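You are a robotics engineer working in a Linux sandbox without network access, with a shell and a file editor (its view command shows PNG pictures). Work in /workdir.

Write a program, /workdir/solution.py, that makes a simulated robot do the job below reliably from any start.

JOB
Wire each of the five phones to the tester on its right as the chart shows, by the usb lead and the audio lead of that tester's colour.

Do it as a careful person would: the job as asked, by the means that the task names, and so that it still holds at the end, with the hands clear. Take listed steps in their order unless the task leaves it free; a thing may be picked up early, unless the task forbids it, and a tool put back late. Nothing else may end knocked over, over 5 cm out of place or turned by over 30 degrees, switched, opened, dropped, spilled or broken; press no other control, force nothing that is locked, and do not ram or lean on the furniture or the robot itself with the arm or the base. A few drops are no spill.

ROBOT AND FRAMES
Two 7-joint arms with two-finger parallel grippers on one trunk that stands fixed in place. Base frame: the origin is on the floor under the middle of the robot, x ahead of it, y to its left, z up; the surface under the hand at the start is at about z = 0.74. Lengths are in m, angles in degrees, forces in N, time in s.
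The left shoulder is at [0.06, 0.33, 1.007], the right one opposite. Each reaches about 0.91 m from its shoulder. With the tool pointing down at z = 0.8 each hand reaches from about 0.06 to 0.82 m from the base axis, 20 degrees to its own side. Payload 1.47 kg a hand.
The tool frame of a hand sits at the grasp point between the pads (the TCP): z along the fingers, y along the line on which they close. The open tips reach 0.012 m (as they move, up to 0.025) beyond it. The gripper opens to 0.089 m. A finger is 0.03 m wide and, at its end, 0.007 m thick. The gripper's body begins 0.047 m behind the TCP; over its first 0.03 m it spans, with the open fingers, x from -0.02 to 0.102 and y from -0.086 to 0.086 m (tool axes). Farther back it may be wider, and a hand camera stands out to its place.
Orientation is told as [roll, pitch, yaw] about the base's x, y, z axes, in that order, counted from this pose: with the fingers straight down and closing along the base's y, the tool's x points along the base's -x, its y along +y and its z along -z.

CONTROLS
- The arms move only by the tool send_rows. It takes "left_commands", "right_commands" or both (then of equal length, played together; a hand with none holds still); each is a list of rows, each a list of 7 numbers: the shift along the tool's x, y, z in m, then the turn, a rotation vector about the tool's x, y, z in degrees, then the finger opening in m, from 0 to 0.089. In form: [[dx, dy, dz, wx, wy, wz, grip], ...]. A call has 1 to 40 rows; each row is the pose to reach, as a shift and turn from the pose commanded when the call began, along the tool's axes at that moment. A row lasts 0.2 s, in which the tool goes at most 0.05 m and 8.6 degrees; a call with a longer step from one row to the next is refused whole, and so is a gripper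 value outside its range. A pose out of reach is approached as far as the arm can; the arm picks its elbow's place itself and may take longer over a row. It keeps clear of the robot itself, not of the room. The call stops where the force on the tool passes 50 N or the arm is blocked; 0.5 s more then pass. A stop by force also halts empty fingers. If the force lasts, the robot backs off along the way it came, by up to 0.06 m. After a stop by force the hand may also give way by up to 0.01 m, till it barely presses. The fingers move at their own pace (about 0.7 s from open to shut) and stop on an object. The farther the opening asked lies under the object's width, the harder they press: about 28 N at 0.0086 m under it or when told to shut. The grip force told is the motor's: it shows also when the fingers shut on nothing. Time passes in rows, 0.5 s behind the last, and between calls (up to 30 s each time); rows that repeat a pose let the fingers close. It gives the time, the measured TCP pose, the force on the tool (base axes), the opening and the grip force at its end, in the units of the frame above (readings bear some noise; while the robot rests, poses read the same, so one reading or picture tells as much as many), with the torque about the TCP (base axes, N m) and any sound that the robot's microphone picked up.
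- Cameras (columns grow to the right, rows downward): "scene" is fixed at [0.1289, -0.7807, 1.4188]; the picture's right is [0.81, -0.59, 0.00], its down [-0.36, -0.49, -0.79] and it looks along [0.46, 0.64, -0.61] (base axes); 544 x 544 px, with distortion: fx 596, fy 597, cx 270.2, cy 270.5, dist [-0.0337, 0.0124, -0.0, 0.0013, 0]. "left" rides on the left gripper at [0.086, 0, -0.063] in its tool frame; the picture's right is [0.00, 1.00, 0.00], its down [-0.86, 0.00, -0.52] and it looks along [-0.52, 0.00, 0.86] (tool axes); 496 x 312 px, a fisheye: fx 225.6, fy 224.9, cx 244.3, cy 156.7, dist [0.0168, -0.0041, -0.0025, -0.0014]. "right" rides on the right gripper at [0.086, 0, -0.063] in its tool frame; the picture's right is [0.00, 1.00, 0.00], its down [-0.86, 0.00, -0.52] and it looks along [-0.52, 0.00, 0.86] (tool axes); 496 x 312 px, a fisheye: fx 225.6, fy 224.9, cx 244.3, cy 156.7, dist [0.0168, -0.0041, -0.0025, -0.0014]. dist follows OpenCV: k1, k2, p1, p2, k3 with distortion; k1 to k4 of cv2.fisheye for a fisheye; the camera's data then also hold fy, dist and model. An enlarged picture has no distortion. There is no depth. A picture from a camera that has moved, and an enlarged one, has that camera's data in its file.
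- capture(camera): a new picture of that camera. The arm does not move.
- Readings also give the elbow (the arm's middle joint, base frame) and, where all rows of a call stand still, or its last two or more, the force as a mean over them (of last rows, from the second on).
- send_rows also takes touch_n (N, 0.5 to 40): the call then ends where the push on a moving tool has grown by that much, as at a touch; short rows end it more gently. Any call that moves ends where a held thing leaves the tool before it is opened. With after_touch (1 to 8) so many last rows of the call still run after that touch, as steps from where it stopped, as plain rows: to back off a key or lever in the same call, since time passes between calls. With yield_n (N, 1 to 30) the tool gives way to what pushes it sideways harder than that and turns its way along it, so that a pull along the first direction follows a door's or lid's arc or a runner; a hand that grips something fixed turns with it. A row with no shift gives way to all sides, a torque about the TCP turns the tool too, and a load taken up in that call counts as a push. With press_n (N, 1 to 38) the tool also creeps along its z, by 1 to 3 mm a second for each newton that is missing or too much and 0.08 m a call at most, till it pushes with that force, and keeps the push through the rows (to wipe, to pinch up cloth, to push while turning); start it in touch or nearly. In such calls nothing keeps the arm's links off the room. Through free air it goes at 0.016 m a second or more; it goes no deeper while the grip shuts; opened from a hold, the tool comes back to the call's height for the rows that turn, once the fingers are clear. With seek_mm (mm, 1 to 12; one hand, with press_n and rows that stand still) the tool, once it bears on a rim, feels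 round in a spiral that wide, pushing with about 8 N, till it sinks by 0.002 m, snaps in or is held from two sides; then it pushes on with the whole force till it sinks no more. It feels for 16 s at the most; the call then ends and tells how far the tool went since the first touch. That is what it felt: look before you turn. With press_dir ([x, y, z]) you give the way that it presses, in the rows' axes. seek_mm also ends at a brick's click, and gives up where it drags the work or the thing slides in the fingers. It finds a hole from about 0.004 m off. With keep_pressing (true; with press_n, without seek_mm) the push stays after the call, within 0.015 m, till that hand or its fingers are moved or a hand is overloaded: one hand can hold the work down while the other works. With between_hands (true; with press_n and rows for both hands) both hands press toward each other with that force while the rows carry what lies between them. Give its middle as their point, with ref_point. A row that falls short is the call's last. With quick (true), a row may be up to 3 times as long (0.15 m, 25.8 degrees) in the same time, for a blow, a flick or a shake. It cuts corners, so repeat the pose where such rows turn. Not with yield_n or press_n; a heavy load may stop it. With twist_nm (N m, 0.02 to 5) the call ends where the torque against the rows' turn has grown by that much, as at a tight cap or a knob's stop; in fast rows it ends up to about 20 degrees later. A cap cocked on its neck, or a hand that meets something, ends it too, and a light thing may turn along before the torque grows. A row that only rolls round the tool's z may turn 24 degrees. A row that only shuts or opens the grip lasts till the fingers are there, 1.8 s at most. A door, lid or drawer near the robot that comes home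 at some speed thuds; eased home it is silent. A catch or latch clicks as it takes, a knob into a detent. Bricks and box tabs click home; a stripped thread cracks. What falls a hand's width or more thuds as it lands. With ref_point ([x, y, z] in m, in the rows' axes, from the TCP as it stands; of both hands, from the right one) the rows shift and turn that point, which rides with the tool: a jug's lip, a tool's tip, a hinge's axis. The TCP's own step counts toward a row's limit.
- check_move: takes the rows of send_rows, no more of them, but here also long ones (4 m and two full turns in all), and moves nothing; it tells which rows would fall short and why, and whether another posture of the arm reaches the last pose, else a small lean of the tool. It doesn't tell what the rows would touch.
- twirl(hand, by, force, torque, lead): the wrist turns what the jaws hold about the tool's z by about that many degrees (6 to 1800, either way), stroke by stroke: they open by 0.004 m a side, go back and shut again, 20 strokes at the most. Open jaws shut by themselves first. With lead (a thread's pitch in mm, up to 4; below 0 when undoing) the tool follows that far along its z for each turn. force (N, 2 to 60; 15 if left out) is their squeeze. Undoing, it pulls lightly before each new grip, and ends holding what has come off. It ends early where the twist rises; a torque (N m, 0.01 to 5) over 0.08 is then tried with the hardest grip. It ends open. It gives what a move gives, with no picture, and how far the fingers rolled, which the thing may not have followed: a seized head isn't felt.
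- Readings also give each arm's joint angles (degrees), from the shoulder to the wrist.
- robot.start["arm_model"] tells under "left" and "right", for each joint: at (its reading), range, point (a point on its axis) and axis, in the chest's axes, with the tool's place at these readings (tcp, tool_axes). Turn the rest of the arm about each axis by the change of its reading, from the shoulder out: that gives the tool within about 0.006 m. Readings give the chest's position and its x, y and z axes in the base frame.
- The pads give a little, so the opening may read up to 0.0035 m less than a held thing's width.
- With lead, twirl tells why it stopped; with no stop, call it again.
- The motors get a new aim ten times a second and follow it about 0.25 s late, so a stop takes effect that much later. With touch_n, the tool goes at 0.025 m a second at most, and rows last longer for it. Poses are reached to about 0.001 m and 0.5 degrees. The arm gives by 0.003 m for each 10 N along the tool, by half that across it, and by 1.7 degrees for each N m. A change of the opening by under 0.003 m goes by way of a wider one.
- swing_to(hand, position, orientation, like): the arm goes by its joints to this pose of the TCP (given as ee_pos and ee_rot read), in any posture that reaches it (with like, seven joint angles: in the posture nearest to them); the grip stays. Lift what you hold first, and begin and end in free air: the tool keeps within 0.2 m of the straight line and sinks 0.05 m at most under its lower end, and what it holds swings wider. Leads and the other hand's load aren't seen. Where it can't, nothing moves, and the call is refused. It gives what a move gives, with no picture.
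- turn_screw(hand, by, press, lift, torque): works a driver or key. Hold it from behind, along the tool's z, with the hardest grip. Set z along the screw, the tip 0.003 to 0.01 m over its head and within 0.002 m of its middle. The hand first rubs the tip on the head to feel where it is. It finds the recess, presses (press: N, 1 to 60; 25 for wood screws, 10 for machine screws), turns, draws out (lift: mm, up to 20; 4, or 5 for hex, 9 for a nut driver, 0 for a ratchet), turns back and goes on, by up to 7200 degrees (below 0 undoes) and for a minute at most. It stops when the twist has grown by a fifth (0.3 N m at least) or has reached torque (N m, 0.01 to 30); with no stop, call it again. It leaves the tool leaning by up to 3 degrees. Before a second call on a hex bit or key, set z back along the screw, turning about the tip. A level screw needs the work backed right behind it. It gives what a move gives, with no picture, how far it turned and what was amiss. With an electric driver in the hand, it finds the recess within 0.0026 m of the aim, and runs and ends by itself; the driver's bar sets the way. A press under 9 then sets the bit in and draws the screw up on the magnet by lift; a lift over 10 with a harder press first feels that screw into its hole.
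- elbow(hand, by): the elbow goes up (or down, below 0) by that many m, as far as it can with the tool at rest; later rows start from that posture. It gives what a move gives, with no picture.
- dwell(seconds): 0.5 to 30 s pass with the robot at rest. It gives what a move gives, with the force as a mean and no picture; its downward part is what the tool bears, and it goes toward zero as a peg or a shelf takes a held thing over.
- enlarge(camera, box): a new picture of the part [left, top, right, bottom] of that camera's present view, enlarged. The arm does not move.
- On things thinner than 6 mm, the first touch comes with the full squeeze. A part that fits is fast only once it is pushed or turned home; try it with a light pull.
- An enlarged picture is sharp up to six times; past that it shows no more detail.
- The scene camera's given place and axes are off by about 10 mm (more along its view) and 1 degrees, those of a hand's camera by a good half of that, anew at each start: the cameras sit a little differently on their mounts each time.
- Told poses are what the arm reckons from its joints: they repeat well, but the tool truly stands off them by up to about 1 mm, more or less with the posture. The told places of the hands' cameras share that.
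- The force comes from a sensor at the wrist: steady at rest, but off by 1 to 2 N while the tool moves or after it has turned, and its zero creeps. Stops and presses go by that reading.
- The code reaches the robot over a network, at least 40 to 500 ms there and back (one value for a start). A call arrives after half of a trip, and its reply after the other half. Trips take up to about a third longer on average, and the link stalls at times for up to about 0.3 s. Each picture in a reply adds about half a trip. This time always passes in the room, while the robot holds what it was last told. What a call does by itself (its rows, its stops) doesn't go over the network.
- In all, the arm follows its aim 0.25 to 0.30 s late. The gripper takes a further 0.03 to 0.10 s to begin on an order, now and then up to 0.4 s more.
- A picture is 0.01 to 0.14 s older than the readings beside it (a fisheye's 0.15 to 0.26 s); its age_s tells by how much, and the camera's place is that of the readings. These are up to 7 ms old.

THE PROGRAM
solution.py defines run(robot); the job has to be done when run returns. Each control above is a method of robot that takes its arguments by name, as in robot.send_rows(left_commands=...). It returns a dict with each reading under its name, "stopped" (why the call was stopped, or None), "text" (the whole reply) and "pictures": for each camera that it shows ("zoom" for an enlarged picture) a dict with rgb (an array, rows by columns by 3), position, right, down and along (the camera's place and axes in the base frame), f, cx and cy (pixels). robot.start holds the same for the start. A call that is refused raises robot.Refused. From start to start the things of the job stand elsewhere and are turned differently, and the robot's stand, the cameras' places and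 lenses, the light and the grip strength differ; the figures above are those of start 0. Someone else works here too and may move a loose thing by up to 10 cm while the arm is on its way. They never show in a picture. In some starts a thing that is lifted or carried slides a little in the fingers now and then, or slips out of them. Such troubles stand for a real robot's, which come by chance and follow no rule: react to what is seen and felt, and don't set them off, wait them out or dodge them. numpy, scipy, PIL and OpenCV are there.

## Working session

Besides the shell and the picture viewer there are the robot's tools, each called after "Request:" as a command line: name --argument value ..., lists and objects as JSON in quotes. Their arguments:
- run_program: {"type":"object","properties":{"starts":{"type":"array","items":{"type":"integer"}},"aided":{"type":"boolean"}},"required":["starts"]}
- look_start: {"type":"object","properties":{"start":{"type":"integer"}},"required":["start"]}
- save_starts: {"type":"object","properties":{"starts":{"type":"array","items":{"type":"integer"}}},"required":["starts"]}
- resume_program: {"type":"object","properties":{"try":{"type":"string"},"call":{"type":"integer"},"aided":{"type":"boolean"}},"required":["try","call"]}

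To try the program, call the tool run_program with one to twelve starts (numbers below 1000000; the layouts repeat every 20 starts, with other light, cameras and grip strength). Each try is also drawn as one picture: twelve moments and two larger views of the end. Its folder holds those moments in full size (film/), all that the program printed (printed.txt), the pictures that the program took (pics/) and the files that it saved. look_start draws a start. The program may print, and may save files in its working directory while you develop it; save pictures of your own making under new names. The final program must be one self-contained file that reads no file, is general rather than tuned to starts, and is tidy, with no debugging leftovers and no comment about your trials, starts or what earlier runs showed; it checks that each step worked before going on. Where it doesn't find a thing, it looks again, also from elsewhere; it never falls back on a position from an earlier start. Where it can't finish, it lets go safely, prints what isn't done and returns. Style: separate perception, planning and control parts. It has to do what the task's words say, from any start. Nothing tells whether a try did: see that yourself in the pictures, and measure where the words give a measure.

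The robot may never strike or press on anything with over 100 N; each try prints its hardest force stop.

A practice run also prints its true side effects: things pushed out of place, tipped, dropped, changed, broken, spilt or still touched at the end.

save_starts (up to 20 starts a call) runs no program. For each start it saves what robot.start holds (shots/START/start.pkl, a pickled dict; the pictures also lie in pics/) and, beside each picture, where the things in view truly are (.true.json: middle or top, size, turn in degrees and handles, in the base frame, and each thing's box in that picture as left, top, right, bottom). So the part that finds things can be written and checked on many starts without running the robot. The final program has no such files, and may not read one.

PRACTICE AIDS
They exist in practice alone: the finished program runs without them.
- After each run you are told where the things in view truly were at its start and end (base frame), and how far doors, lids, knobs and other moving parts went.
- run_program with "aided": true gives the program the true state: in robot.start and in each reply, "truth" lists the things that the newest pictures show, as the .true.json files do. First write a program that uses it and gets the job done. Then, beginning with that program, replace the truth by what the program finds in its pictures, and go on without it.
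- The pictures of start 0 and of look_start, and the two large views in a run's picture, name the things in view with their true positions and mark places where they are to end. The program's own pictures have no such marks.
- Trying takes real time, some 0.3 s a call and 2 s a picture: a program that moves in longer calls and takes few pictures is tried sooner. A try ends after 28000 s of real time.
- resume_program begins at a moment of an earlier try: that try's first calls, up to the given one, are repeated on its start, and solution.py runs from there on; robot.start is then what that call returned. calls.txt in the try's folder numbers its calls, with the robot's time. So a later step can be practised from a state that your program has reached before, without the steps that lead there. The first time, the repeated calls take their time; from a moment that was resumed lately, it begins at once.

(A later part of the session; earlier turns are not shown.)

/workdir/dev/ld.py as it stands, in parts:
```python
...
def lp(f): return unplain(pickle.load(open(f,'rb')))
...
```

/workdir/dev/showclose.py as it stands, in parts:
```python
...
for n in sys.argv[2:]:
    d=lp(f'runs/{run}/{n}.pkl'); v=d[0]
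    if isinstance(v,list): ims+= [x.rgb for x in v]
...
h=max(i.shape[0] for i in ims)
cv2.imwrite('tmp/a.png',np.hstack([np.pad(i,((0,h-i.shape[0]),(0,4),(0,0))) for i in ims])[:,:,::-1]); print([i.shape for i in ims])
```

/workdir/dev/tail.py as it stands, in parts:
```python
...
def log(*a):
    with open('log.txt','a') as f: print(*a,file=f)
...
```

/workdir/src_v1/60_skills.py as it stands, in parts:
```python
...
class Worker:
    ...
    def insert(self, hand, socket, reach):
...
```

Request:
run_program --starts '[1,3,7,12,16,11]'

```text
start 1: the program ran to its end; ended at 2336 s after 1197 calls; force stops 1, the hardest at 50 N; side effects: ck nozzle tipped; picture: runs/011_start1/film.png
truly, at the start (base frame, m): red charging lead middle [0.445, 0.115, 0.742]; red small usb plug middle [0.53, 0.173, 0.744], turned -66.0 degrees; red wide usb plug middle [0.54, 0.134, 0.745], turned -64.0 degrees; red audio lead middle [0.499, 0.301, 0.742]; red audio plug middle [0.598, 0.27, 0.744], turned -119.0 degrees; red audio plug middle [0.577, 0.233, 0.744], turned -119.0 degrees; yellow charging lead middle [0.397, 0.339, 0.742]; yellow small usb plug middle [0.495, 0.353, 0.744], turned -94.0 degrees; yellow wide usb plug middle [0.493, 0.311, 0.745], turned -94.0 degrees; yellow audio lead middle [0.493, -0.007, 0.742]; yellow audio plug middle [0.59, 0.027, 0.744], turned -82.0 degrees; yellow audio plug middle [0.595, -0.014, 0.744], turned -82.0 degrees; green charging lead middle [0.479, -0.193, 0.742]; green small usb plug middle [0.568, -0.148, 0.744], turned -75.0 degrees; green wide usb plug middle [0.579, -0.188, 0.744], turned -75.0 degrees; green audio lead middle [0.513, 0.087, 0.743]
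truly, at the end (base frame, m): red charging lead middle [0.5, 0.242, 0.762]; red small usb plug middle [0.501, 0.332, 0.748], turned -69.0 degrees; red wide usb plug middle [0.637, 0.247, 0.776], turned -88.0 degrees; red audio lead middle [0.555, 0.25, 0.773]; red audio plug middle [0.64, 0.332, 0.776], turned -91.0 degrees; red audio plug middle [0.638, 0.215, 0.776], turned -89.0 degrees; yellow charging lead middle [0.544, 0.117, 0.759]; yellow small usb plug middle [0.639, 0.148, 0.776], turned -90.0 degrees; yellow wide usb plug middle [0.639, 0.089, 0.776], turned -90.0 degrees; yellow audio lead middle [0.546, 0.114, 0.761]; yellow audio plug middle [0.643, 0.174, 0.776], turned -90.0 degrees; yellow audio plug middle [0.643, 0.057, 0.776], turned -90.0 degrees; green charging lead middle [0.43, -0.074, 0.748]; green small usb plug middle [0.519, -0.125, 0.748], turned 109.0 degrees; green wide usb plug middle [0.514, -0.042, 0.747], turned 57.0 degrees; green audio lead middle [0.547, -0.042, 0.758]
Not done: red usb lead into the phone.
Not done: red audio lead into the tester.
Not done: green usb lead into the phone.
Not done: green usb lead into the tester.
Not done: blue audio lead into the phone.
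Not done: purple usb lead into the phone.
wall 4606 cpu 258 relays 65 seeks 3 ["('blue', 'audio') the lead is no longer where it was", "('purple', 'usb') the lead is no longer where it was", "('purple', 'usb') the lead is no longer where it was", "('purple', 'audio') the plug did not go in", "('purple', 'audio') the plug did not go in", "('blue', 'audio') the lead is no longer where it was", "('green', 'audio') the lead is no longer where it was", "('red', 'usb') the plug lay on its side", "('red', 'usb') the plug lay on its side", "('red', 'usb') the fingers did not get the plug", "('red', 'usb') the fingers did not get the plug", "('purple', 'usb') the lead is no longer where it was", "('purple', 'usb') the lead is no longer where it was", "('red', 'usb') the lead slipped", "('blue', 'audio') the lead is no longer where it was", "('purple', 'usb') the lead is no longer where it was", "('red', 'usb') the lead is no longer where it was", "('purple', 'usb') the lead is no longer where it was", "('blue', 'audio') the lead is no longer where it was", "('red', 'usb') the lead slipped", "('blue', 'audio') the lead is no longer where it was", "('purple', 'usb') the lead is no longer where it was", "('purple', 'usb') the fingers did not get just one cable", "('blue', 'audio') the lead is no longer where it was", "('red', 'usb') the lead is no longer where it was", "('blue', 'audio') the fingers did not get just one cable", "('blue', 'audio') the lead is no longer where it was", "('blue', 'audio') the lead is no longer where it was", "('red', 'usb') the lead is no longer where it was", "('red', 'usb') the lead slipped", "('red', 'usb') the lead is no longer where it was", "('green', 'usb') the plug did not go in", "('red', 'audio') the plug is no longer where it was", "('red', 'audio')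 the plug is no longer where it was", "('green', 'usb') the plug lay on its side", "('red', 'audio') the plug lay on its side"]

start 3: the program ran to its end; ended at 2016 s after 1045 calls; force stops 0; side effects: none; picture: runs/011_start3/film.png
truly, at the start (base frame, m): red charging lead middle [0.355, 0.024, 0.742]; red small usb plug middle [0.441, 0.075, 0.744], turned -71.0 degrees; red wide usb plug middle [0.454, 0.035, 0.744], turned -71.0 degrees; red audio lead middle [0.406, 0.132, 0.742]; red audio plug middle [0.509, 0.141, 0.744], turned -97.0 degrees; red audio plug middle [0.504, 0.099, 0.744], turned -97.0 degrees; yellow charging lead middle [0.386, 0.235, 0.742]; yellow small usb plug middle [0.485, 0.248, 0.744], turned -94.0 degrees; yellow wide usb plug middle [0.482, 0.206, 0.744], turned -94.0 degrees; yellow audio lead middle [0.387, -0.118, 0.742]; yellow audio plug middle [0.486, -0.088, 0.744], turned -85.0 degrees; yellow audio plug middle [0.49, -0.13, 0.744], turned -85.0 degrees; green charging lead middle [0.326, -0.273, 0.742]; green small usb plug middle [0.42, -0.239, 0.744], turned -82.0 degrees; green wide usb plug middle [0.426, -0.28, 0.744], turned -82.0 degrees; green audio lead middle [0.362, -0.042, 0.742]
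truly, at the end (base frame, m): red charging lead middle [0.444, 0.178, 0.759]; red small usb plug middle [0.539, 0.206, 0.776], turned -90.0 degrees; red wide usb plug middle [0.539, 0.147, 0.776], turned -90.0 degrees; red audio lead middle [0.446, 0.174, 0.761]; red audio plug middle [0.543, 0.232, 0.776], turned -90.0 degrees; red audio plug middle [0.543, 0.115, 0.776], turned -90.0 degrees; yellow charging lead middle [0.464, -0.03, 0.762]; yellow small usb plug middle [0.539, 0.048, 0.776], turned -90.0 degrees; yellow wide usb plug middle [0.451, 0.009, 0.752], turned 48.0 degrees; yellow audio lead middle [0.35, 0.049, 0.75]; yellow audio plug middle [0.458, 0.081, 0.745], turned 52.0 degrees; yellow audio plug middle [0.405, 0.011, 0.745], turned 39.0 degrees; green charging lead middle [0.444, -0.143, 0.76]; green small usb plug middle [0.539, -0.11, 0.776], turned -90.0 degrees; green wide usb plug middle [0.539, -0.169, 0.776], turned -90.0 degrees; green audio lead middle [0.447, -0.142, 0.759]
Not done: yellow usb lead into the tester.
Not done: yellow audio lead into the phone.
Not done: yellow audio lead into the tester.
wall 3812 cpu 196 relays 35 seeks 0 ["('green', 'usb') the fingers did not get just one cable", "('yellow', 'usb') the lead is no longer where it was", "('yellow', 'usb') the lead is no longer where it was", "('green', 'usb') the lead is no longer where it was", "('yellow', 'audio') the plug lay on its side", "('yellow', 'audio') the plug cannot be taken as it lies", "('yellow', 'audio') the fingers did not get the plug", "('yellow', 'audio') the fingers did not get the plug", "('yellow', 'usb') the lead is no longer where it was", "('yellow', 'usb') the lead is no longer where it was", "('yellow', 'usb') the lead is no longer where it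 was", "('yellow', 'audio') the plug lay on its side", "('yellow', 'audio') the plug lay on its side", "('yellow', 'audio') the plug lay on its side", "('yellow', 'usb') the lead is no longer where it was", "('yellow', 'audio') the plug lay on its side", "('yellow', 'audio') the plug lay on its side", "('yellow', 'usb') the lead is no longer where it was"]

start 7: the program ran to its end; ended at 2004 s after 1156 calls; force stops 0; side effects: none; picture: runs/011_start7/film.png
truly, at the start (base frame, m): red charging lead middle [0.498, 0.104, 0.744]; red small usb plug middle [0.593, 0.139, 0.744], turned -79.0 degrees; red wide usb plug middle [0.596, 0.1, 0.744], turned -82.0 degrees; red audio lead middle [0.417, 0.194, 0.742]; red audio plug middle [0.519, 0.198, 0.744], turned -98.0 degrees; red audio plug middle [0.516, 0.163, 0.744], turned -98.0 degrees; yellow charging lead middle [0.473, 0.23, 0.743]; yellow small usb plug middle [0.556, 0.287, 0.744], turned -68.0 degrees; yellow wide usb plug middle [0.57, 0.247, 0.744], turned -69.0 degrees; yellow audio lead middle [0.503, -0.037, 0.742]; yellow audio plug middle [0.606, -0.033, 0.744], turned -100.0 degrees; yellow audio plug middle [0.599, -0.075, 0.744], turned -100.0 degrees; green charging lead middle [0.412, -0.214, 0.742]; green small usb plug middle [0.507, -0.184, 0.744], turned -84.0 degrees; green wide usb plug middle [0.511, -0.225, 0.744], turned -84.0 degrees; green audio lead middle [0.494, 0.08, 0.744]
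truly, at the end (base frame, m): red charging lead middle [0.503, 0.232, 0.759]; red small usb plug middle [0.639, 0.255, 0.776], turned 93.0 degrees; red wide usb plug middle [0.49, 0.192, 0.749], turned -70.0 degrees; red audio lead middle [0.583, 0.295, 0.758]; red audio plug middle [0.558, 0.225, 0.744], turned 151.0 degrees; red audio plug middle [0.543, 0.213, 0.744], turned 165.0 degrees; yellow charging lead middle [0.552, 0.094, 0.758]; yellow small usb plug middle [0.596, 0.096, 0.75], turned 123.0 degrees; yellow wide usb plug middle [0.639, 0.039, 0.775], turned 90.0 degrees; yellow audio lead middle [0.548, 0.067, 0.756]; yellow audio plug middle [0.643, 0.124, 0.776], turned -90.0 degrees; yellow audio plug middle [0.643, 0.007, 0.776], turned -90.0 degrees; green charging lead middle [0.535, -0.082, 0.753]; green small usb plug middle [0.639, -0.059, 0.776], turned -90.0 degrees; green wide usb plug middle [0.619, -0.123, 0.744], turned -108.0 degrees; green audio lead middle [0.547, -0.085, 0.764]
tester.
Not done: yellow usb lead into the phone.
Not done: green usb lead into the tester.
wall 4401 cpu 263 relays 69 seeks 1 ["('green', 'audio') the fingers did not get just one cable", "('red', 'usb') the fingers did not get the plug", "('red', 'usb') the fingers did not get the plug", "('yellow', 'audio') the plug did not go in", "('red', 'audio') the lead is no longer where it was", "('red', 'audio') the lead is no longer where it was", "('red', 'audio') the fingers met something on the way down", "('red', 'audio') the fingers met something on the way down", "('yellow', 'usb') the plug did not go in", "('yellow', 'usb') the fingers did not get the plug", "('yellow', 'usb') the lead is no longer where it was", "('green', 'audio') the fingers did not get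 just one cable", "('yellow', 'usb') the lead is no longer where it was", "('yellow', 'usb') the lead is no longer where it was", "('green', 'audio') the plug slipped", "('yellow', 'usb') the lead is no longer where it was", "('red', 'audio') the lead is no longer where it was", "('yellow', 'usb') the lead is no longer where it was", "('red', 'audio') the lead is no longer where it was", "('yellow', 'usb') the lead is no longer where it was", "('red', 'audio') the lead is no longer where it was", "('yellow', 'usb') the lead is no longer where it was", "('red', 'audio') the fingers did not get just one cable", "('yellow', 'usb') the lead is no longer where it was", "('red', 'audio') the fingers met something on the way down", "('yellow', 'usb') the lead is no longer where it was", "('red', 'audio') the fingers did not get just one cable", "('red', 'audio') the lead is no longer where it was", "('red', 'audio') the lead is no longer where it was", "('red', 'audio') the fingers did not get just one cable", "('red', 'usb') the lead is no longer where it was", "('green', 'usb') the lead is no longer where it was", "('green', 'usb') the lead is no longer where it was", "('red', 'usb') the plug cannot be taken as it lies", "('green', 'usb') the lead is no longer where it was", "('green', 'usb') the lead is no longer where it was", "('green', 'usb') the lead is no longer where it was", "('green', 'usb') the lead is no longer where it was", "('green', 'usb') the lead is no longer where it was", "('green', 'usb') the lead is no longer where it was", "('green', 'usb') the lead is no longer where it was", "('green', 'usb') the lead is no longer where it was", "('green', 'usb') the lead is no longer where it was"]

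start 12: the program ran to its end; ended at 1642 s after 817 calls; force stops 0; side effects: none; picture: runs/011_start12/film.png
truly, at the start (base frame, m): red charging lead middle [0.534, 0.235, 0.745]; red small usb plug middle [0.633, 0.234, 0.744], turned -104.0 degrees; red wide usb plug middle [0.623, 0.193, 0.744], turned -104.0 degrees; red audio lead middle [0.46, 0.241, 0.742]; red audio plug middle [0.545, 0.3, 0.744], turned -67.0 degrees; red audio plug middle [0.56, 0.264, 0.744], turned -67.0 degrees; yellow charging lead middle [0.504, 0.317, 0.743]; yellow small usb plug middle [0.574, 0.389, 0.744], turned -57.0 degrees; yellow wide usb plug middle [0.596, 0.353, 0.744], turned -58.0 degrees; yellow audio lead middle [0.554, 0.03, 0.742]; yellow audio plug middle [0.651, 0.064, 0.744], turned -83.0 degrees; yellow audio plug middle [0.657, 0.023, 0.744], turned -83.0 degrees; green charging lead middle [0.541, -0.12, 0.742]; green small usb plug middle [0.638, -0.097, 0.744], turned -88.0 degrees; green wide usb plug middle [0.64, -0.139, 0.744], turned -88.0 degrees; green audio lead middle [0.503, 0.163, 0.742]
truly, at the end (base frame, m): red charging lead middle [0.581, 0.341, 0.76]; red small usb plug middle [0.689, 0.356, 0.776], turned -90.0 degrees; red wide usb plug middle [0.616, 0.308, 0.749], turned 1.0 degrees; red audio lead middle [0.599, 0.336, 0.763]; red audio plug middle [0.693, 0.382, 0.776], turned -90.0 degrees; red audio plug middle [0.693, 0.265, 0.776], turned -90.0 degrees; yellow charging lead middle [0.594, 0.164, 0.759]; yellow small usb plug middle [0.689, 0.198, 0.776], turned -90.0 degrees; yellow wide usb plug middle [0.689, 0.139, 0.776], turned -90.0 degrees; yellow audio lead middle [0.597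, 0.164, 0.762]; yellow audio plug middle [0.693, 0.224, 0.776], turned -90.0 degrees; yellow audio plug middle [0.693, 0.107, 0.776], turned -90.0 degrees; green charging lead middle [0.594, 0.01, 0.758]; green small usb plug middle [0.689, 0.04, 0.776], turned -90.0 degrees; green wide usb plug middle [0.689, -0.019, 0.776], turned -90.0 degrees; green audio lead middle [0.596, 0.007, 0.761]
Not done: red usb lead into the tester.
wall 3389 cpu 150 relays 25 seeks 4 ["('red', 'usb') the plug did not go in", "('red', 'usb') the plug did not go in", "('red', 'usb') the plug cannot be taken as it lies", "('red', 'usb') the plug cannot be taken as it lies", "('yellow', 'audio') the plug did not go in", "('red', 'usb') the plug has slid in the fingers", "('red', 'usb') the lead is no longer where it was", "('red', 'usb') the plug is no longer where it was", "('red', 'usb') the plug is no longer where it was"]

start 16: the program ran to its end; ended at 1529 s after 962 calls; force stops 0; side effects: none; picture: runs/011_start16/film.png
truly, at the start (base frame, m): red charging lead middle [0.396, 0.128, 0.742]; red small usb plug middle [0.496, 0.129, 0.744], turned -102.0 degrees; red wide usb plug middle [0.487, 0.088, 0.744], turned -102.0 degrees; red audio lead middle [0.347, 0.245, 0.742]; red audio plug middle [0.444, 0.208, 0.744], turned -123.0 degrees; red audio plug middle [0.421, 0.173, 0.744], turned -123.0 degrees; yellow charging lead middle [0.371, 0.316, 0.742]; yellow small usb plug middle [0.469, 0.3, 0.744], turned -111.0 degrees; yellow wide usb plug middle [0.454, 0.261, 0.744], turned -111.0 degrees; yellow audio lead middle [0.343, -0.017, 0.743]; yellow audio plug middle [0.446, -0.032, 0.744], turned -109.0 degrees; yellow audio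 plug middle [0.431, -0.071, 0.744], turned -110.0 degrees; green charging lead middle [0.365, -0.196, 0.743]; green small usb plug middle [0.463, -0.204, 0.744], turned -104.0 degrees; green wide usb plug middle [0.455, -0.241, 0.744], turned -108.0 degrees; green audio lead middle [0.369, 0.018, 0.742]
truly, at the end (base frame, m): red charging lead middle [0.445, 0.226, 0.756]; red small usb plug middle [0.539, 0.256, 0.776], turned -90.0 degrees; red wide usb plug middle [0.539, 0.197, 0.776], turned -90.0 degrees; red audio lead middle [0.446, 0.223, 0.76]; red audio plug middle [0.543, 0.282, 0.776], turned -90.0 degrees; red audio plug middle [0.543, 0.165, 0.776], turned -90.0 degrees; yellow charging lead middle [0.444, 0.069, 0.759]; yellow small usb plug middle [0.539, 0.098, 0.776], turned -90.0 degrees; yellow wide usb plug middle [0.539, 0.039, 0.776], turned -90.0 degrees; yellow audio lead middle [0.446, 0.065, 0.761]; yellow audio plug middle [0.543, 0.124, 0.776], turned -90.0 degrees; yellow audio plug middle [0.543, 0.007, 0.776], turned -90.0 degrees; green charging lead middle [0.444, -0.091, 0.759]; green small usb plug middle [0.539, -0.061, 0.776], turned -87.0 degrees; green wide usb plug middle [0.539, -0.119, 0.776], turned -90.0 degrees; green audio lead middle [0.483, -0.133, 0.775]
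Not done: purple usb lead into the phone.
Not done: purple usb lead into the tester.
wall 3332 cpu 179 relays 31 seeks 1 ["('purple', 'usb') the fingers met something on the way down", "('purple', 'usb') the fingers met something on the way down", "('blue', 'usb') the plug cannot be taken as it lies", "('blue', 'audio') the fingers met something on the way down", "('purple', 'audio') the plug did not go in", "('blue', 'audio') the fingers met something on the way down", "('purple', 'usb') the fingers met something on the way down", "('purple', 'usb') the fingers met something on the way down", "('purple', 'usb') the lead slipped", "('purple', 'usb') the lead is no longer where it was", "('purple', 'usb') the fingers did not get the plug", "('purple', 'usb') the plug is no longer where it was", "('purple', 'usb') the lead is no longer where it was", "('purple', 'usb') the lead slipped", "('purple', 'usb') the lead is no longer where it was"]

start 11: the program ran to its end; ended at 1525 s after 843 calls; force stops 0; side effects: none; picture: runs/011_start11/film.png
truly, at the start (base frame, m): red charging lead middle [0.327, 0.14, 0.743]; red small usb plug middle [0.418, 0.187, 0.744], turned -72.0 degrees; red wide usb plug middle [0.424, 0.149, 0.744], turned -75.0 degrees; red audio lead middle [0.405, 0.246, 0.742]; red audio plug middle [0.498, 0.291, 0.744], turned -76.0 degrees; red audio plug middle [0.508, 0.25, 0.744], turned -76.0 degrees; yellow charging lead middle [0.312, 0.372, 0.742]; yellow small usb plug middle [0.405, 0.335, 0.744], turned -124.0 degrees; yellow wide usb plug middle [0.381, 0.3, 0.744], turned -124.0 degrees; yellow audio lead middle [0.374, 0.018, 0.742]; yellow audio plug middle [0.477, 0.006, 0.744], turned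 -109.0 degrees; yellow audio plug middle [0.463, -0.034, 0.744], turned -109.0 degrees; green charging lead middle [0.312, -0.15, 0.744]; green small usb plug middle [0.409, -0.146, 0.744], turned -98.0 degrees; green wide usb plug middle [0.409, -0.182, 0.745], turned -100.0 degrees; green audio lead middle [0.401, 0.141, 0.742]
truly, at the end (base frame, m): red charging lead middle [0.446, 0.283, 0.76]; red small usb plug middle [0.539, 0.306, 0.776], turned -90.0 degrees; red wide usb plug middle [0.539, 0.247, 0.777], turned -90.0 degrees; red audio lead middle [0.447, 0.278, 0.759]; red audio plug middle [0.543, 0.332, 0.776], turned -90.0 degrees; red audio plug middle [0.543, 0.215, 0.776], turned -90.0 degrees; yellow charging lead middle [0.431, 0.116, 0.768]; yellow small usb plug middle [0.489, 0.146, 0.755], turned -111.0 degrees; yellow wide usb plug middle [0.539, 0.089, 0.776], turned -90.0 degrees; yellow audio lead middle [0.449, 0.114, 0.768]; yellow audio plug middle [0.543, 0.174, 0.776], turned -90.0 degrees; yellow audio plug middle [0.542, 0.057, 0.776], turned -91.0 degrees; green charging lead middle [0.427, -0.062, 0.764]; green small usb plug middle [0.438, -0.112, 0.752], turned -176.0 degrees; green wide usb plug middle [0.539, -0.069, 0.776], turned -90.0 degrees; green audio lead middle [0.449, -0.032, 0.766]
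Not done: yellow usb lead into the phone.
Not done: green usb lead into the phone.
wall 3310 cpu 190 relays 43 seeks 2 ["('red', 'audio') the plug did not go in", "('red', 'audio') the plug did not go in", "('yellow', 'usb') the fingers met something on the way down", "('blue', 'audio') the plug cannot be taken as it lies", "('blue', 'audio') the plug cannot be taken as it lies", "('purple', 'usb') the plug cannot be taken as it lies", "('green', 'usb') the lead is no longer where it was", "('yellow', 'usb') the fingers met something on the way down", "('yellow', 'usb') the fingers met something on the way down", "('green', 'usb') the lead is no longer where it was", "('green', 'usb') the lead is no longer where it was", "('yellow', 'usb') the lead is no longer where it was", "('yellow', 'usb') the plug has slid in the fingers", "('yellow', 'usb') the lead is no longer where it was", "('yellow', 'usb') the lead is no longer where it was", "('green', 'usb') the fingers did not get just one cable", "('yellow', 'usb') the lead is no longer where it was", "('green', 'usb') the lead slipped", "('yellow', 'usb') the lead is no longer where it was", "('yellow', 'usb') the lead is no longer where it was", "('yellow', 'usb') the lead is no longer where it was", "('green', 'usb') the lead is no longer where it was", "('green', 'usb') the lead is no longer where it was", "('green', 'usb') the lead is no longer where it was", "('green', 'usb') the lead is no longer where it was", "('green', 'usb') the lead is no longer where it was"]
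```

```bash
cd /workdir; sort -k4 -n tmp/mem.log | tail -2; grep -v '^    \|^saved\|^offers\|^leads' runs/011_start12/log.txt | cut -c1-210 | head -130
```

```text
06:17:34 Mem: 3984 1123 2652 13 431 2861 0.33 0.39 0.27 2/157 2896 25
06:30:05 Mem: 3984 1152 2566 13 492 2832 0.48 0.43 0.33 5/158 3126 25
swung left [39.8, -13.5, -13.5, 114.9, -3.2, 78.4, -152.7] [-70.2, 42.4, 119.3, 112.7, -36.0, 90.7, -123.9] [0.1631, 0.482, 1.2411] 3.6 None
rack (Frame(origin=array([ 0.6988, -0.0177,  0.74  ]), yaw=np.float64(0.0024783556774805593)), ['red', 'yellow', 'green', 'blue', 'purple'])
cal None
rack (Frame(origin=array([ 0.6979, -0.0093,  0.74  ]), yaw=np.float64(-0.007892305951384238)), ['red', 'yellow', 'green', 'blue', 'purple'])
cal [(array([0.7014, 0.0082, 0.7413]), np.float64(0.1), array([ 0.007 , -0.0023,  0.0177, -0.0032,  0.0009, -0.0007])), (array([0.7008, 0.0091, 0.7409]), np.float64(0.1), array([ 0.008 ,  0.0038, -0.0163, -0.00
swung right [-9.5, 23.7, 26.2, 73.4, -5.9, 99.5, -164.1] [-36.4, 44.2, 79.0, 71.5, -34.7, 107.9, -145.3] [0.261, -0.4139, 1.21] 86.8 None
relay ('purple', 'usb') 2 hang 171 grasp (-277.8,-206.6) -125 last -90 open 16.0 shift (-1.5,0.5) landing (-55.0,-352.1)
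close purple usb lead into the phone was (-56.7,-307.0) -1 [('(-56.8,-307.1)', -1, '23.8x12.2 m0.10')]
held purple usb lead into the phone reach [18.7 0.0 4.4] plug (0.0,-1.0) yaw -3.2 24.1x12.1 m0.21 mouth [0.0 -0.2 0.8]
push True [1.0 -1.4 0.3 0.0 0.4 0.1]
close purple usb lead into the tester was (-54.2,-383.0) 4 [('(-51.7,-382.7)', -8, '27.5x15.7 m0.09')]
held purple usb lead into the tester reach [18.2 0.0 3.9] plug (0.0,-0.8) yaw -1.0 28.2x15.7 m0.16 mouth [0.0 -1.0 0.8]
push True [2.1 -0.3 -0.1 0.0 0.6 0.1]
relay ('purple', 'audio') 2 hang 179 grasp (-201.0,-276.4) -69 last -90 open 14.5 shift (-1.0,0.0) landing (-85.0,-277.0)
close purple audio lead into the tester was (-93.2,-320.8) 0 [('(-92.4,-321.1)', 0, '22.8x9.1 m0.12')]
held purple audio lead into the tester reach [18.4 0.0 4.5] plug (-0.8,-1.1) yaw -4.0 22.9x8.9 m0.24 mouth [0.0 -0.8 0.4]
push True [1.2 -1.3 0.2 0.2 0.2 -0.2]
close purple audio lead into the phone was (-97.2,-230.7) -1 [('(-90.5,-234.2)', 38, '22.6x9.0 m0.11')]
held purple audio lead into the phone reach [18.1 0.0 4.3] plug (-0.3,-1.7) yaw -4.1 22.9x9.0 m0.24 mouth [0.0 -0.8 0.4]
push True [0.7 -1.5 0.3 0.0 0.4 -0.2]
relay ('blue', 'usb') 2 hang 175 grasp (-205.3,-49.2) -96 last -90 open 16.5 shift (-0.5,2.0) landing (-110.0,-167.1)
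relay ('green', 'usb') 2 hang 199 grasp (-216.6,-147.0) -29 last -90 open 14.5 shift (-0.5,1.0) landing (-55.0,-57.1)
relay ('blue', 'usb') 2 hang 175 grasp (-279.0,-156.4) -78 last -90 open 13.2 shift (-2.5,1.5) landing (-60.0,-155.1)
swung right [-154.7, -23.5, 158.6, 72.8, 9.6, 100.4, -175.1] [-35.6, 44.3, 78.4, 70.8, -34.8, 108.5, -145.4] [0.2631, -0.412, 1.2089] 342.1 None
close blue usb lead into the tester was (-65.7,-193.5) 9 [('(-63.4,-193.6)', 8, '27.5x15.7 m0.09')]
held blue usb lead into the tester reach [17.6 0.0 4.4] plug (-0.7,-0.6) yaw -0.5 28.5x15.6 m0.16 mouth [0.0 -0.7 0.7]
push True [1.8 -0.2 0.2 -0.3 0.9 -0.4]
close blue usb lead into the phone was (-63.3,-108.1) -1 [('(-60.0,-106.8)', 1, '23.8x12.3 m0.10')]
held blue usb lead into the phone reach [17.0 0.0 4.3] plug (-1.2,-0.9) yaw -2.8 23.9x12.0 m0.19 mouth [0.0 0.2 0.6]
push False [-5.3 0.3 -0.9 0.1 0.6 0.1]
seek True [1.1 -1.7 1.6 1.0 1.9 0.5] time: 388.3 left_ee_pos: [0.4197, 0.4198, 1.0676] left_ee_rot: [-0.1, 0.0, 20.0] left_contact_force: [0.1, 0.0, -0.2] left_mean force: [0.19, -0.11, 0.0] left_moment: [-0.02
relay ('blue', 'audio') 2 hang 175 grasp (-265.8,-319.9) -111 last -90 open 15.6 shift (-2.0,0.0) landing (-85.0,-191.0)
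swung right [-153.4, -23.2, 157.4, 73.4, 9.6, 99.9, -175.4] [-35.4, 43.9, 78.2, 71.2, -34.9, 108.3, -145.4] [0.2619, -0.41, 1.211] 431.2 None
close blue audio lead into the phone was (-93.3,-152.2) -11 [('(-91.5,-152.4)', -11, '22.5x9.2 m0.12')]
held blue audio lead into the phone reach [17.9 0.0 4.3] plug (0.0,-1.4) yaw -4.4 22.6x9.0 m0.24 mouth [0.0 -0.8 0.9]
push False [-12.8 0.3 -0.5 -0.1 0.6 -0.1]
seek True [0.6 -1.2 1.3 -0.8 1.9 0.1] time: 455.1 left_ee_pos: [0.4202, 0.4202, 1.069] left_ee_rot: [0.1, -0.1, 20.0] left_contact_force: [0.2, 0.2, -0.2] left_mean force: [0.28, -0.1, 0.0] left_moment: [-0.04,
close blue audio lead into the tester was (-84.3,-228.8) 3 [('(-78.6,-227.0)', -23, '22.9x8.7 m0.11')]
held blue audio lead into the tester reach [18.0 0.0 4.3] plug (0.0,-1.7) yaw -5.0 23.1x9.0 m0.23 mouth False
push True [1.1 -0.8 -0.1 0.1 0.3 0.1]
relay ('green', 'usb') 2 hang 175 grasp (-236.5,-21.2) -143 last -90 open 14.9 shift (-1.5,2.0) landing (-95.0,-9.1)
relay ('red', 'usb') 2 hang 231 grasp (-201.0,202.3) 165 last 90 open 11.3 shift (-1.0,1.0) landing (-55.0,339.9)
relay ('red', 'usb') 2 hang 171 grasp (-288.4,388.1) 37 last 90 open 13.1 shift (-2.0,0.5) landing (-60.0,273.9)
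close red usb lead into the phone was (-64.0,326.9) 5 [('(-63.4,327.6)', 5, '23.7x12.5 m0.10')]
held red usb lead into the phone reach [17.8 0.0 5.3] plug (0.3,-0.7) yaw -1.7 24.6x12.5 m0.23 mouth False
push True [0.8 0.4 0.4 -0.2 0.3 -0.3]
close red usb lead into the tester was (-67.6,239.1) 9 [('(-63.8,243.5)', -3, '24.6x16.3 m0.11')]
held red usb lead into the tester reach [17.8 0.0 5.0] plug (3.6,-1.3) yaw -0.7 23.7x17.4 m0.22 mouth False
push False [-2.2 -0.3 1.5 0.1 0.2 -0.0]
SETBACK ('red', 'usb') the plug did not go in
close red usb lead into the tester was (-70.2,287.3) 3 [('(-68.9,287.3)', 5, '25.1x16.4 m0.12')]
held red usb lead into the tester reach [17.3 0.0 5.2] plug (3.1,-1.2) yaw 0.3 23.5x17.3 m0.22 mouth False
push False [-5.8 -0.1 -0.8 -0.2 0.4 -0.2]
seek False [-2.0 -0.7 3.2 0.4 2.3 0.3] time: 661.9 left_ee_pos: [0.6826, 0.2968, 0.8011] left_ee_rot: [0.4, 2.2, 0.4] left_contact_force: [-1.4, -0.2, -0.2] left_mean force: [-8.44, 0.62, 1.55] left_moment: [-0
SETBACK ('red', 'usb') the plug did not go in
relay ('yellow', 'usb') 2 hang 179 grasp (-247.3,275.7) 115 last 90 open 19.4 shift (-1.0,1.0) landing (-60.0,196.9)
close yellow usb lead into the tester was (-60.4,183.9) 11 [('(-59.9,185.0)', 12, '27.6x15.9 m0.10')]
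held yellow usb lead into the tester reach [17.4 0.0 5.0] plug (1.2,-0.8) yaw -0.5 29.4x16.3 m0.19 mouth False
push True [0.7 -0.2 -0.4 0.4 0.3 -0.0]
close yellow usb lead into the phone was (-80.3,256.6) 1 [('(-74.2,256.1)', 35, '23.6x12.2 m0.09')]
held yellow usb lead into the phone reach [17.3 0.0 5.1] plug (-0.2,-1.2) yaw -2.8 24.6x13.2 m0.20 mouth False
push True [0.5 -0.2 0.2 0.4 0.2 -0.1]
relay ('yellow', 'audio') 2 hang 207 grasp (-201.1,-2.7) 162 last 90 open 13.9 shift (-1.0,3.0) landing (-60.0,197.0)
close green usb lead into the phone was (-105.9,31.3) -6 [('(-105.6,32.2)', -5, '23.6x11.9 m0.10')]
held green usb lead into the phone reach [17.7 0.0 5.2] plug (0.2,-0.7) yaw -1.0 24.3x11.7 m0.27 mouth False
push True [0.3 -0.4 0.1 0.1 0.4 -0.1]
close green usb lead into the tester was (-116.2,-50.4) 1 [('(-115.2,-52.1)', -3, '27.5x15.8 m0.10')]
held green usb lead into the tester reach [17.6 0.0 3.6] plug (0.7,-0.6) yaw -0.4 29.5x15.6 m0.28 mouth False
push True [0.8 -0.3 -0.1 0.2 0.8 -0.0]
relay ('red', 'audio') 2 hang 175 grasp (-303.8,255.8) 90 last 90 open 15.2 shift (-1.0,0.0) landing (-85.0,283.0)
close red audio lead into the phone was (-82.5,317.6) -4 [('(-68.1,284.5)', -1, '26.3x15.8 m0.16'), ('(-81.8,318.6)', -5, '22.9x9.0 m0.12')]
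held red audio lead into the phone reach [17.7 0.0 5.3] plug (-0.5,-1.5) yaw -3.7 23.3x9.2 m0.26 mouth False
push True [0.8 0.1 0.2 0.2 0.4 -0.1]
close red audio lead into the tester was (-91.3,235.3) 3 [('(-86.2,238.1)', -24, '22.8x8.8 m0.12'), ('(-65.3,287.0)', -9, '24.4x15.8 m0.15')]
held red audio lead into the tester reach [18.1 0.0 5.2] plug (0.5,-1.8) yaw -5.2 23.6x9.5 m0.27 mouth False
push True [0.1 -0.3 0.2 0.3 0.6 -0.0]
relay ('yellow', 'audio') 2 hang 195 grasp (-238.3,217.8) 193 last 270 open 14.6 shift (-0.5,0.5) landing (-80.0,197.0)
relay ('red', 'usb') 1 hang 118 grasp (-161.6,312.7) 106 last 180 open 12.6 shift (-0.5,2.5) landing (-65.0,315.9)
close red usb lead into the tester was (-66.2,283.3) -4 [('(-65.0,284.1)', -1, '26.6x16.0 m0.23')]
SETBACK ('red', 'usb') the plug cannot be taken as it lies
close red usb lead into the tester was (-66.2,283.6) -4 [('(-65.1,283.7)', -1, '26.6x15.9 m0.23')]
SETBACK ('red', 'usb') the plug cannot be taken as it lies
relay ('yellow', 'audio') 2 hang 223 grasp (-243.1,218.9) 34 last 90 open 11.3 shift (0.5,1.0) landing (-55.0,116.0)
relay ('yellow', 'audio') 2 hang 175 grasp (-254.4,68.5) 144 last 90 open 13.3 shift (0.0,-0.5) landing (-95.0,206.0)
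close yellow audio lead into the phone was (-115.9,244.5) -34 [('(-115.3,245.0)', -34, '23.0x9.3 m0.13')]
held yellow audio lead into the phone reach [17.8 0.0 5.4] plug (-0.3,-1.3) yaw -3.6 23.6x9.5 m0.20 mouth False
push True [0.9 -0.2 0.9 0.3 0.2 -0.0]
relay ('yellow', 'audio') 1 hang 114 grasp (-195.5,159.8) 131 last 180 open 11.6 shift (-1.0,2.0) landing (-70.0,158.0)
close yellow audio lead into the tester was (-69.5,155.5) 23 [('(-69.2,156.9)', 22, '22.5x9.2 m0.13')]
held yellow audio lead into the tester reach [17.5 0.0 5.2] plug (1.5,-1.7) yaw -3.3 22.8x9.8 m0.23 mouth False
push False [-4.0 -0.4 0.5 0.1 0.2 -0.2]
seek False [-2.4 0.7 2.9 0.5 5.7 -2.1] time: 1160.8 left_ee_pos: [0.6839, 0.1081, 0.8007] left_ee_rot: [0.5, 5.7, -2.0] left_contact_force: [-9.5, -1.6, -7.9] left_mean force: [-8.23, -0.63, 0.38] left_moment: 
SETBACK ('yellow', 'audio') the plug did not go in
swung left [-25.1, 27.3, 46.9, 74.1, -14.4, 100.6, -160.0] [-38.4, 42.3, 77.4, 72.7, -33.1, 107.2, -147.6] [0.253, 0.418, 1.2161] 1171.9 None
close yellow audio lead into the tester was (-55.9,97.4) 9 [('(-55.0,98.7)', 8, '23.0x9.3 m0.14')]
held yellow audio lead into the tester reach [17.6 0.0 5.2] plug (0.4,-1.3) yaw -3.7 23.5x9.7 m0.22 mouth False
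push True [0.7 -0.2 -0.2 -0.1 0.2 -0.2]
relay ('green', 'audio') 2 hang 179 grasp (-256.9,189.4) 54 last 90 open 15.3 shift (-1.0,0.0) landing (-120.0,-39.0)
relay ('green', 'audio') 2 hang 179 grasp (-274.5,-41.5) 90 last 90 open 12.3 shift (-1.5,2.5) landing (-120.0,36.0)
close green audio lead into the tester was (-115.0,-11.6) 4 [('(-114.7,-11.2)', 5, '22.1x9.3 m0.12')]
held green audio lead into the tester reach [17.3 0.0 2.7] plug (-2.1,-1.3) yaw -4.0 16.2x8.6 m0.37 mouth False
push True [-0.3 -0.2 0.3 -0.1 -0.1 -0.1]
close green audio lead into the phone was (-119.3,82.8) -3 [('(-112.1,85.0)', 44, '22.8x8.5 m0.13')]
held green audio lead into the phone reach [18.6 0.0 5.3] plug (0.3,-0.8) yaw -1.9 23.2x8.0 m0.37 mouth False
push True [0.2 0.0 0.3 0.6 0.4 -0.2]
relay ('red', 'usb') 1 hang 74 grasp (-131.9,282.8) 183 last 180 open 10.6 shift (0.0,0.5) landing (-90.0,330.9)
relay ('red', 'usb') 1 hang 74 grasp (-158.2,321.4) 170 last 180 open 11.5 shift (0.0,0.0) landing (-100.0,258.9)
close red usb lead into the tester was (-99.4,250.1) 0 [('(-98.0,250.7)', 1, '24.8x16.3 m0.10')]
held red usb lead into the tester reach [18.2 0.0 5.2] plug (3.7,-1.5) yaw -1.1 23.6x17.6 m0.23 mouth False
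SETBACK ('red', 'usb') the plug has slid in the fingers
relay ('red', 'usb') 1 hang 74 grasp (-125.4,266.0) 20 last 0 open 11.1 shift (6.0,1.5) landing (-55.0,306.9)
relay ('red', 'usb') 1 hang 74 grasp (-122.0,269.0) 191 last 180 open 11.3 shift False landing (-75.0,324.9)
SETBACK ('red', 'usb') the lead is no longer where it was
relay ('red', 'usb') 1 hang 90 grasp (-138.1,265.8) 190 last 180 open 10.9 shift (-5.5,0.5) landing (-75.0,324.9)
relay ('red', 'usb') 1 hang 62 grasp (-69.6,368.9) 25 last 0 open 10.8 shift (0.0,0.0) landing (-95.0,387.9)
close red usb lead into the tester was (-85.5,393.9) -1 [('(-84.6,394.5)', -2, '22.8x9.4 m0.13')]
SETBACK ('red', 'usb') the plug is no longer where it was
close red usb lead into the tester was (-85.6,394.0) -1 [('(-84.8,394.4)', -2, '22.8x9.4 m0.13')]
SETBACK ('red', 'usb') the plug is no longer where it was
swung left [-46.4, 15.1, 58.7, 88.1, -10.9, 94.2, -167.3] [-59.0, 42.2, 94.6, 85.9, -36.9, 105.0, -147.6] [0.2049, 0.4688, 1.2267] 1514.2 None
swung right [-54.8, 25.2, 77.1, 86.9, -20.6, 97.0, -157.5] [-56.6, 41.6, 93.4, 85.3, -35.9, 104.4, -146.1] [0.2099, -0.462, 1.2281] 1515.7 None
swung left [-0.1, 56.4, 61.4, 20.6, -44.1, 130.1, -155.9] [-1.8, 55.2, 60.1, 23.9, -41.4, 128.7, -155.2] [0.317, 0.2921, 1.1531] 1536.8 None
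swung right [1.4, 54.9, 52.8, 21.9, -35.7, 128.3, -156.2] [0.0, 53.9, 52.6, 24.8, -34.4, 127.1, -155.6] [0.315, -0.288, 1.1539] 1537.9 None
seat red usb lead into the phone (-0.6,-0.2) yaw 0.3 23.0x12.3 m0.12
seat red audio lead into the phone (0.7,0.2) yaw -0.1 8.2x-1.1 m1.32
seat red audio lead into the tester (-0.6,-0.0) yaw 0.8 23.0x8.1 m0.36
seat red audio lead into the phone (1.5,0.0) yaw 3.0 8.9x-1.2 m1.30
seat yellow usb lead into the tester (-0.3,-0.4) yaw -0.5 24.3x16.0 m0.24
seat yellow usb lead into the phone (-0.6,-0.0) yaw 0.8 23.0x12.5 m0.15
seat yellow audio lead into the phone (-0.2,-0.0) yaw 0.5 23.0x9.0 m0.15
```

View /workdir/runs/011_start1/film.png

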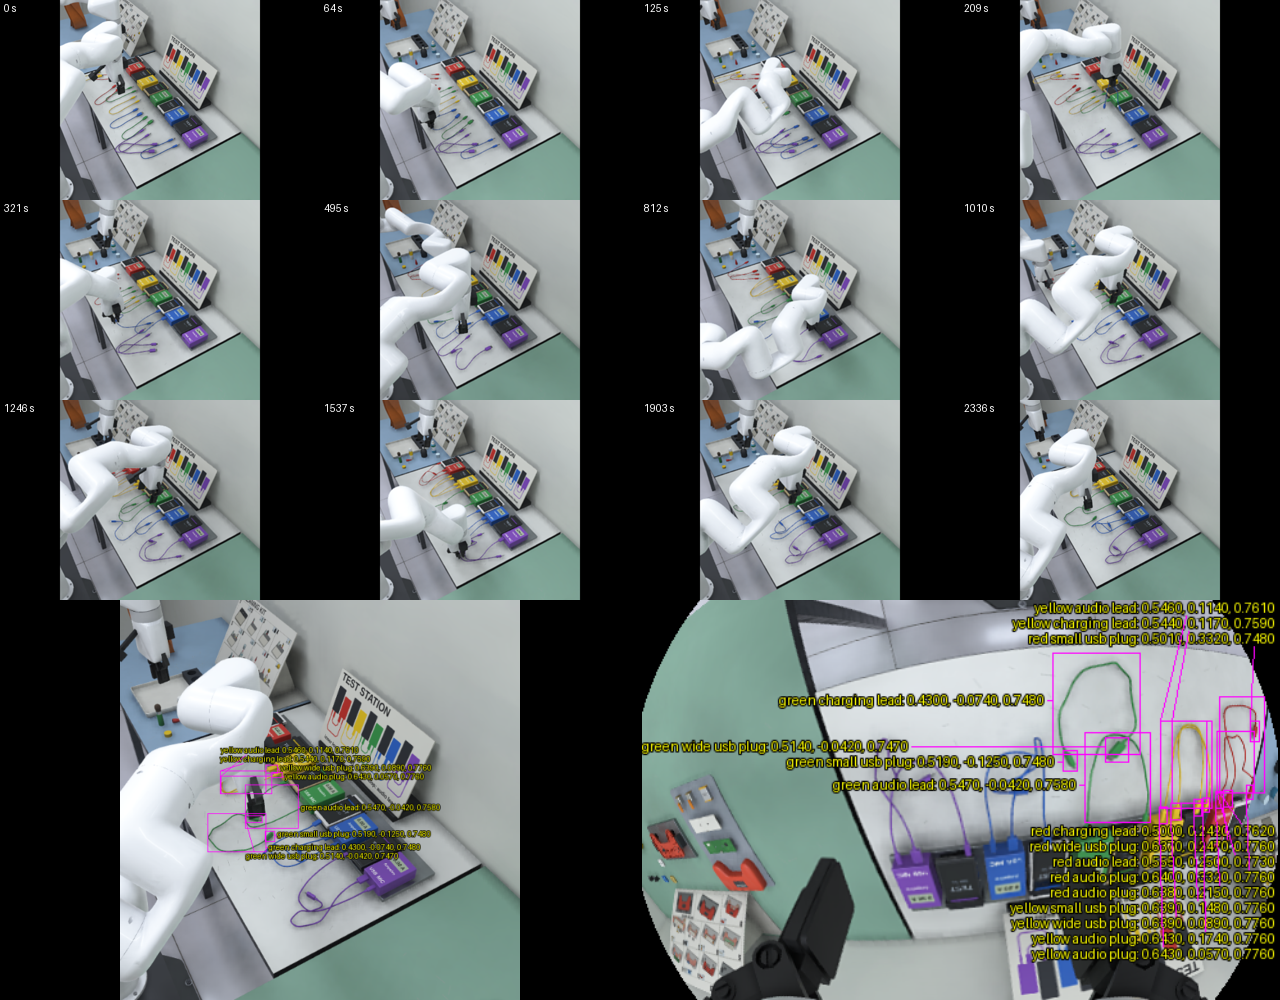

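```bash
cd /workdir; cat > dev/sh.py <<'E'
# usage: sh.py run name1 name2 ... [--cols n] [--size s]
import sys; sys.path.insert(0,'dev')
from ld import *
a=sys.argv[1:]; cols=4; size=380
if '--cols' in a: i=a.index('--cols'); cols=int(a[i+1]); del a[i:i+2]
if '--size' in a: i=a.index('--size'); size=int(a[i+1]); del a[i:i+2]
run=a[0]; ims=[]
for n in a[1:]:
    if 'start' in n: run=n; continue
    d=lp(f'runs/{run}/{n}.pkl'); v=d[0]
    for x in (v if isinstance(v,list) else [v]):
        im=x.rgb; s=size/max(im.shape[:2]); im=cv2.resize(im,None,fx=s,fy=s,interpolation=cv2.INTER_AREA)
        im=np.pad(im,((0,size+2-im.shape[0]),(0,size+2-im.shape[1]),(0,0)))
        cv2.putText(im,run[9:]+':'+n,(4,14),0,0.45,(255,0,255),1); ims.append(im)
while len(ims)%cols: ims.append(ims[0]*0)
cv2.imwrite('tmp/a.png',np.vstack([np.hstack(ims[i:i+cols]) for i in range(0,len(ims),cols)])[:,:,::-1])
E
cat > dev/hl.sh <<'E'
#!/bin/bash
# high-level log with picture numbers
awk '/^saved/{last=$2 sprintf("%02d",$3); if($2=="survey") printf "[s%d] ",$3; next} /^    |^offers|^leads|^swung|^seat|^rack/{next} {if($1=="close"||$1=="relay"||$1=="held") print last, $0; else print $0}' /workdir/runs/$1/log.txt | sed 's/ lead into the / /; s/time: .*//' | cut -c1-${2:-200}
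E
chmod +x dev/hl.sh; dev/hl.sh 011_start12 | grep "red usb\|'red', 'usb'" | head -12
```

```text
[s12] close16 relay ('red', 'usb') 2 hang 231 grasp (-201.0,202.3) 165 last 90 open 11.3 shift (-1.0,1.0) landing (-55.0,339.9)
[s13] close17 relay ('red', 'usb') 2 hang 171 grasp (-288.4,388.1) 37 last 90 open 13.1 shift (-2.0,0.5) landing (-60.0,273.9)
[s14] close18 close red usb phone was (-64.0,326.9) 5 [('(-63.4,327.6)', 5, '23.7x12.5 m0.10')]
held09 held red usb phone reach [17.8 0.0 5.3] plug (0.3,-0.7) yaw -1.7 24.6x12.5 m0.23 mouth False
close19 close red usb tester was (-67.6,239.1) 9 [('(-63.8,243.5)', -3, '24.6x16.3 m0.11')]
held10 held red usb tester reach [17.8 0.0 5.0] plug (3.6,-1.3) yaw -0.7 23.7x17.4 m0.22 mouth False
SETBACK ('red', 'usb') the plug did not go in
[s15] close20 close red usb tester was (-70.2,287.3) 3 [('(-68.9,287.3)', 5, '25.1x16.4 m0.12')]
held11 held red usb tester reach [17.3 0.0 5.2] plug (3.1,-1.2) yaw 0.3 23.5x17.3 m0.22 mouth False
SETBACK ('red', 'usb') the plug did not go in
[s23] close31 relay ('red', 'usb') 1 hang 118 grasp (-161.6,312.7) 106 last 180 open 12.6 shift (-0.5,2.5) landing (-65.0,315.9)
[s24] close32 close red usb tester was (-66.2,283.3) -4 [('(-65.0,284.1)', -1, '26.6x16.0 m0.23')]
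```

```bash
cd /workdir; python3 dev/sh.py 011_start12 close16 close17 close19 held10 close20 held11 close22 held12 survey11 survey14 --cols 4 --size 380
```

```text
(no output)
```

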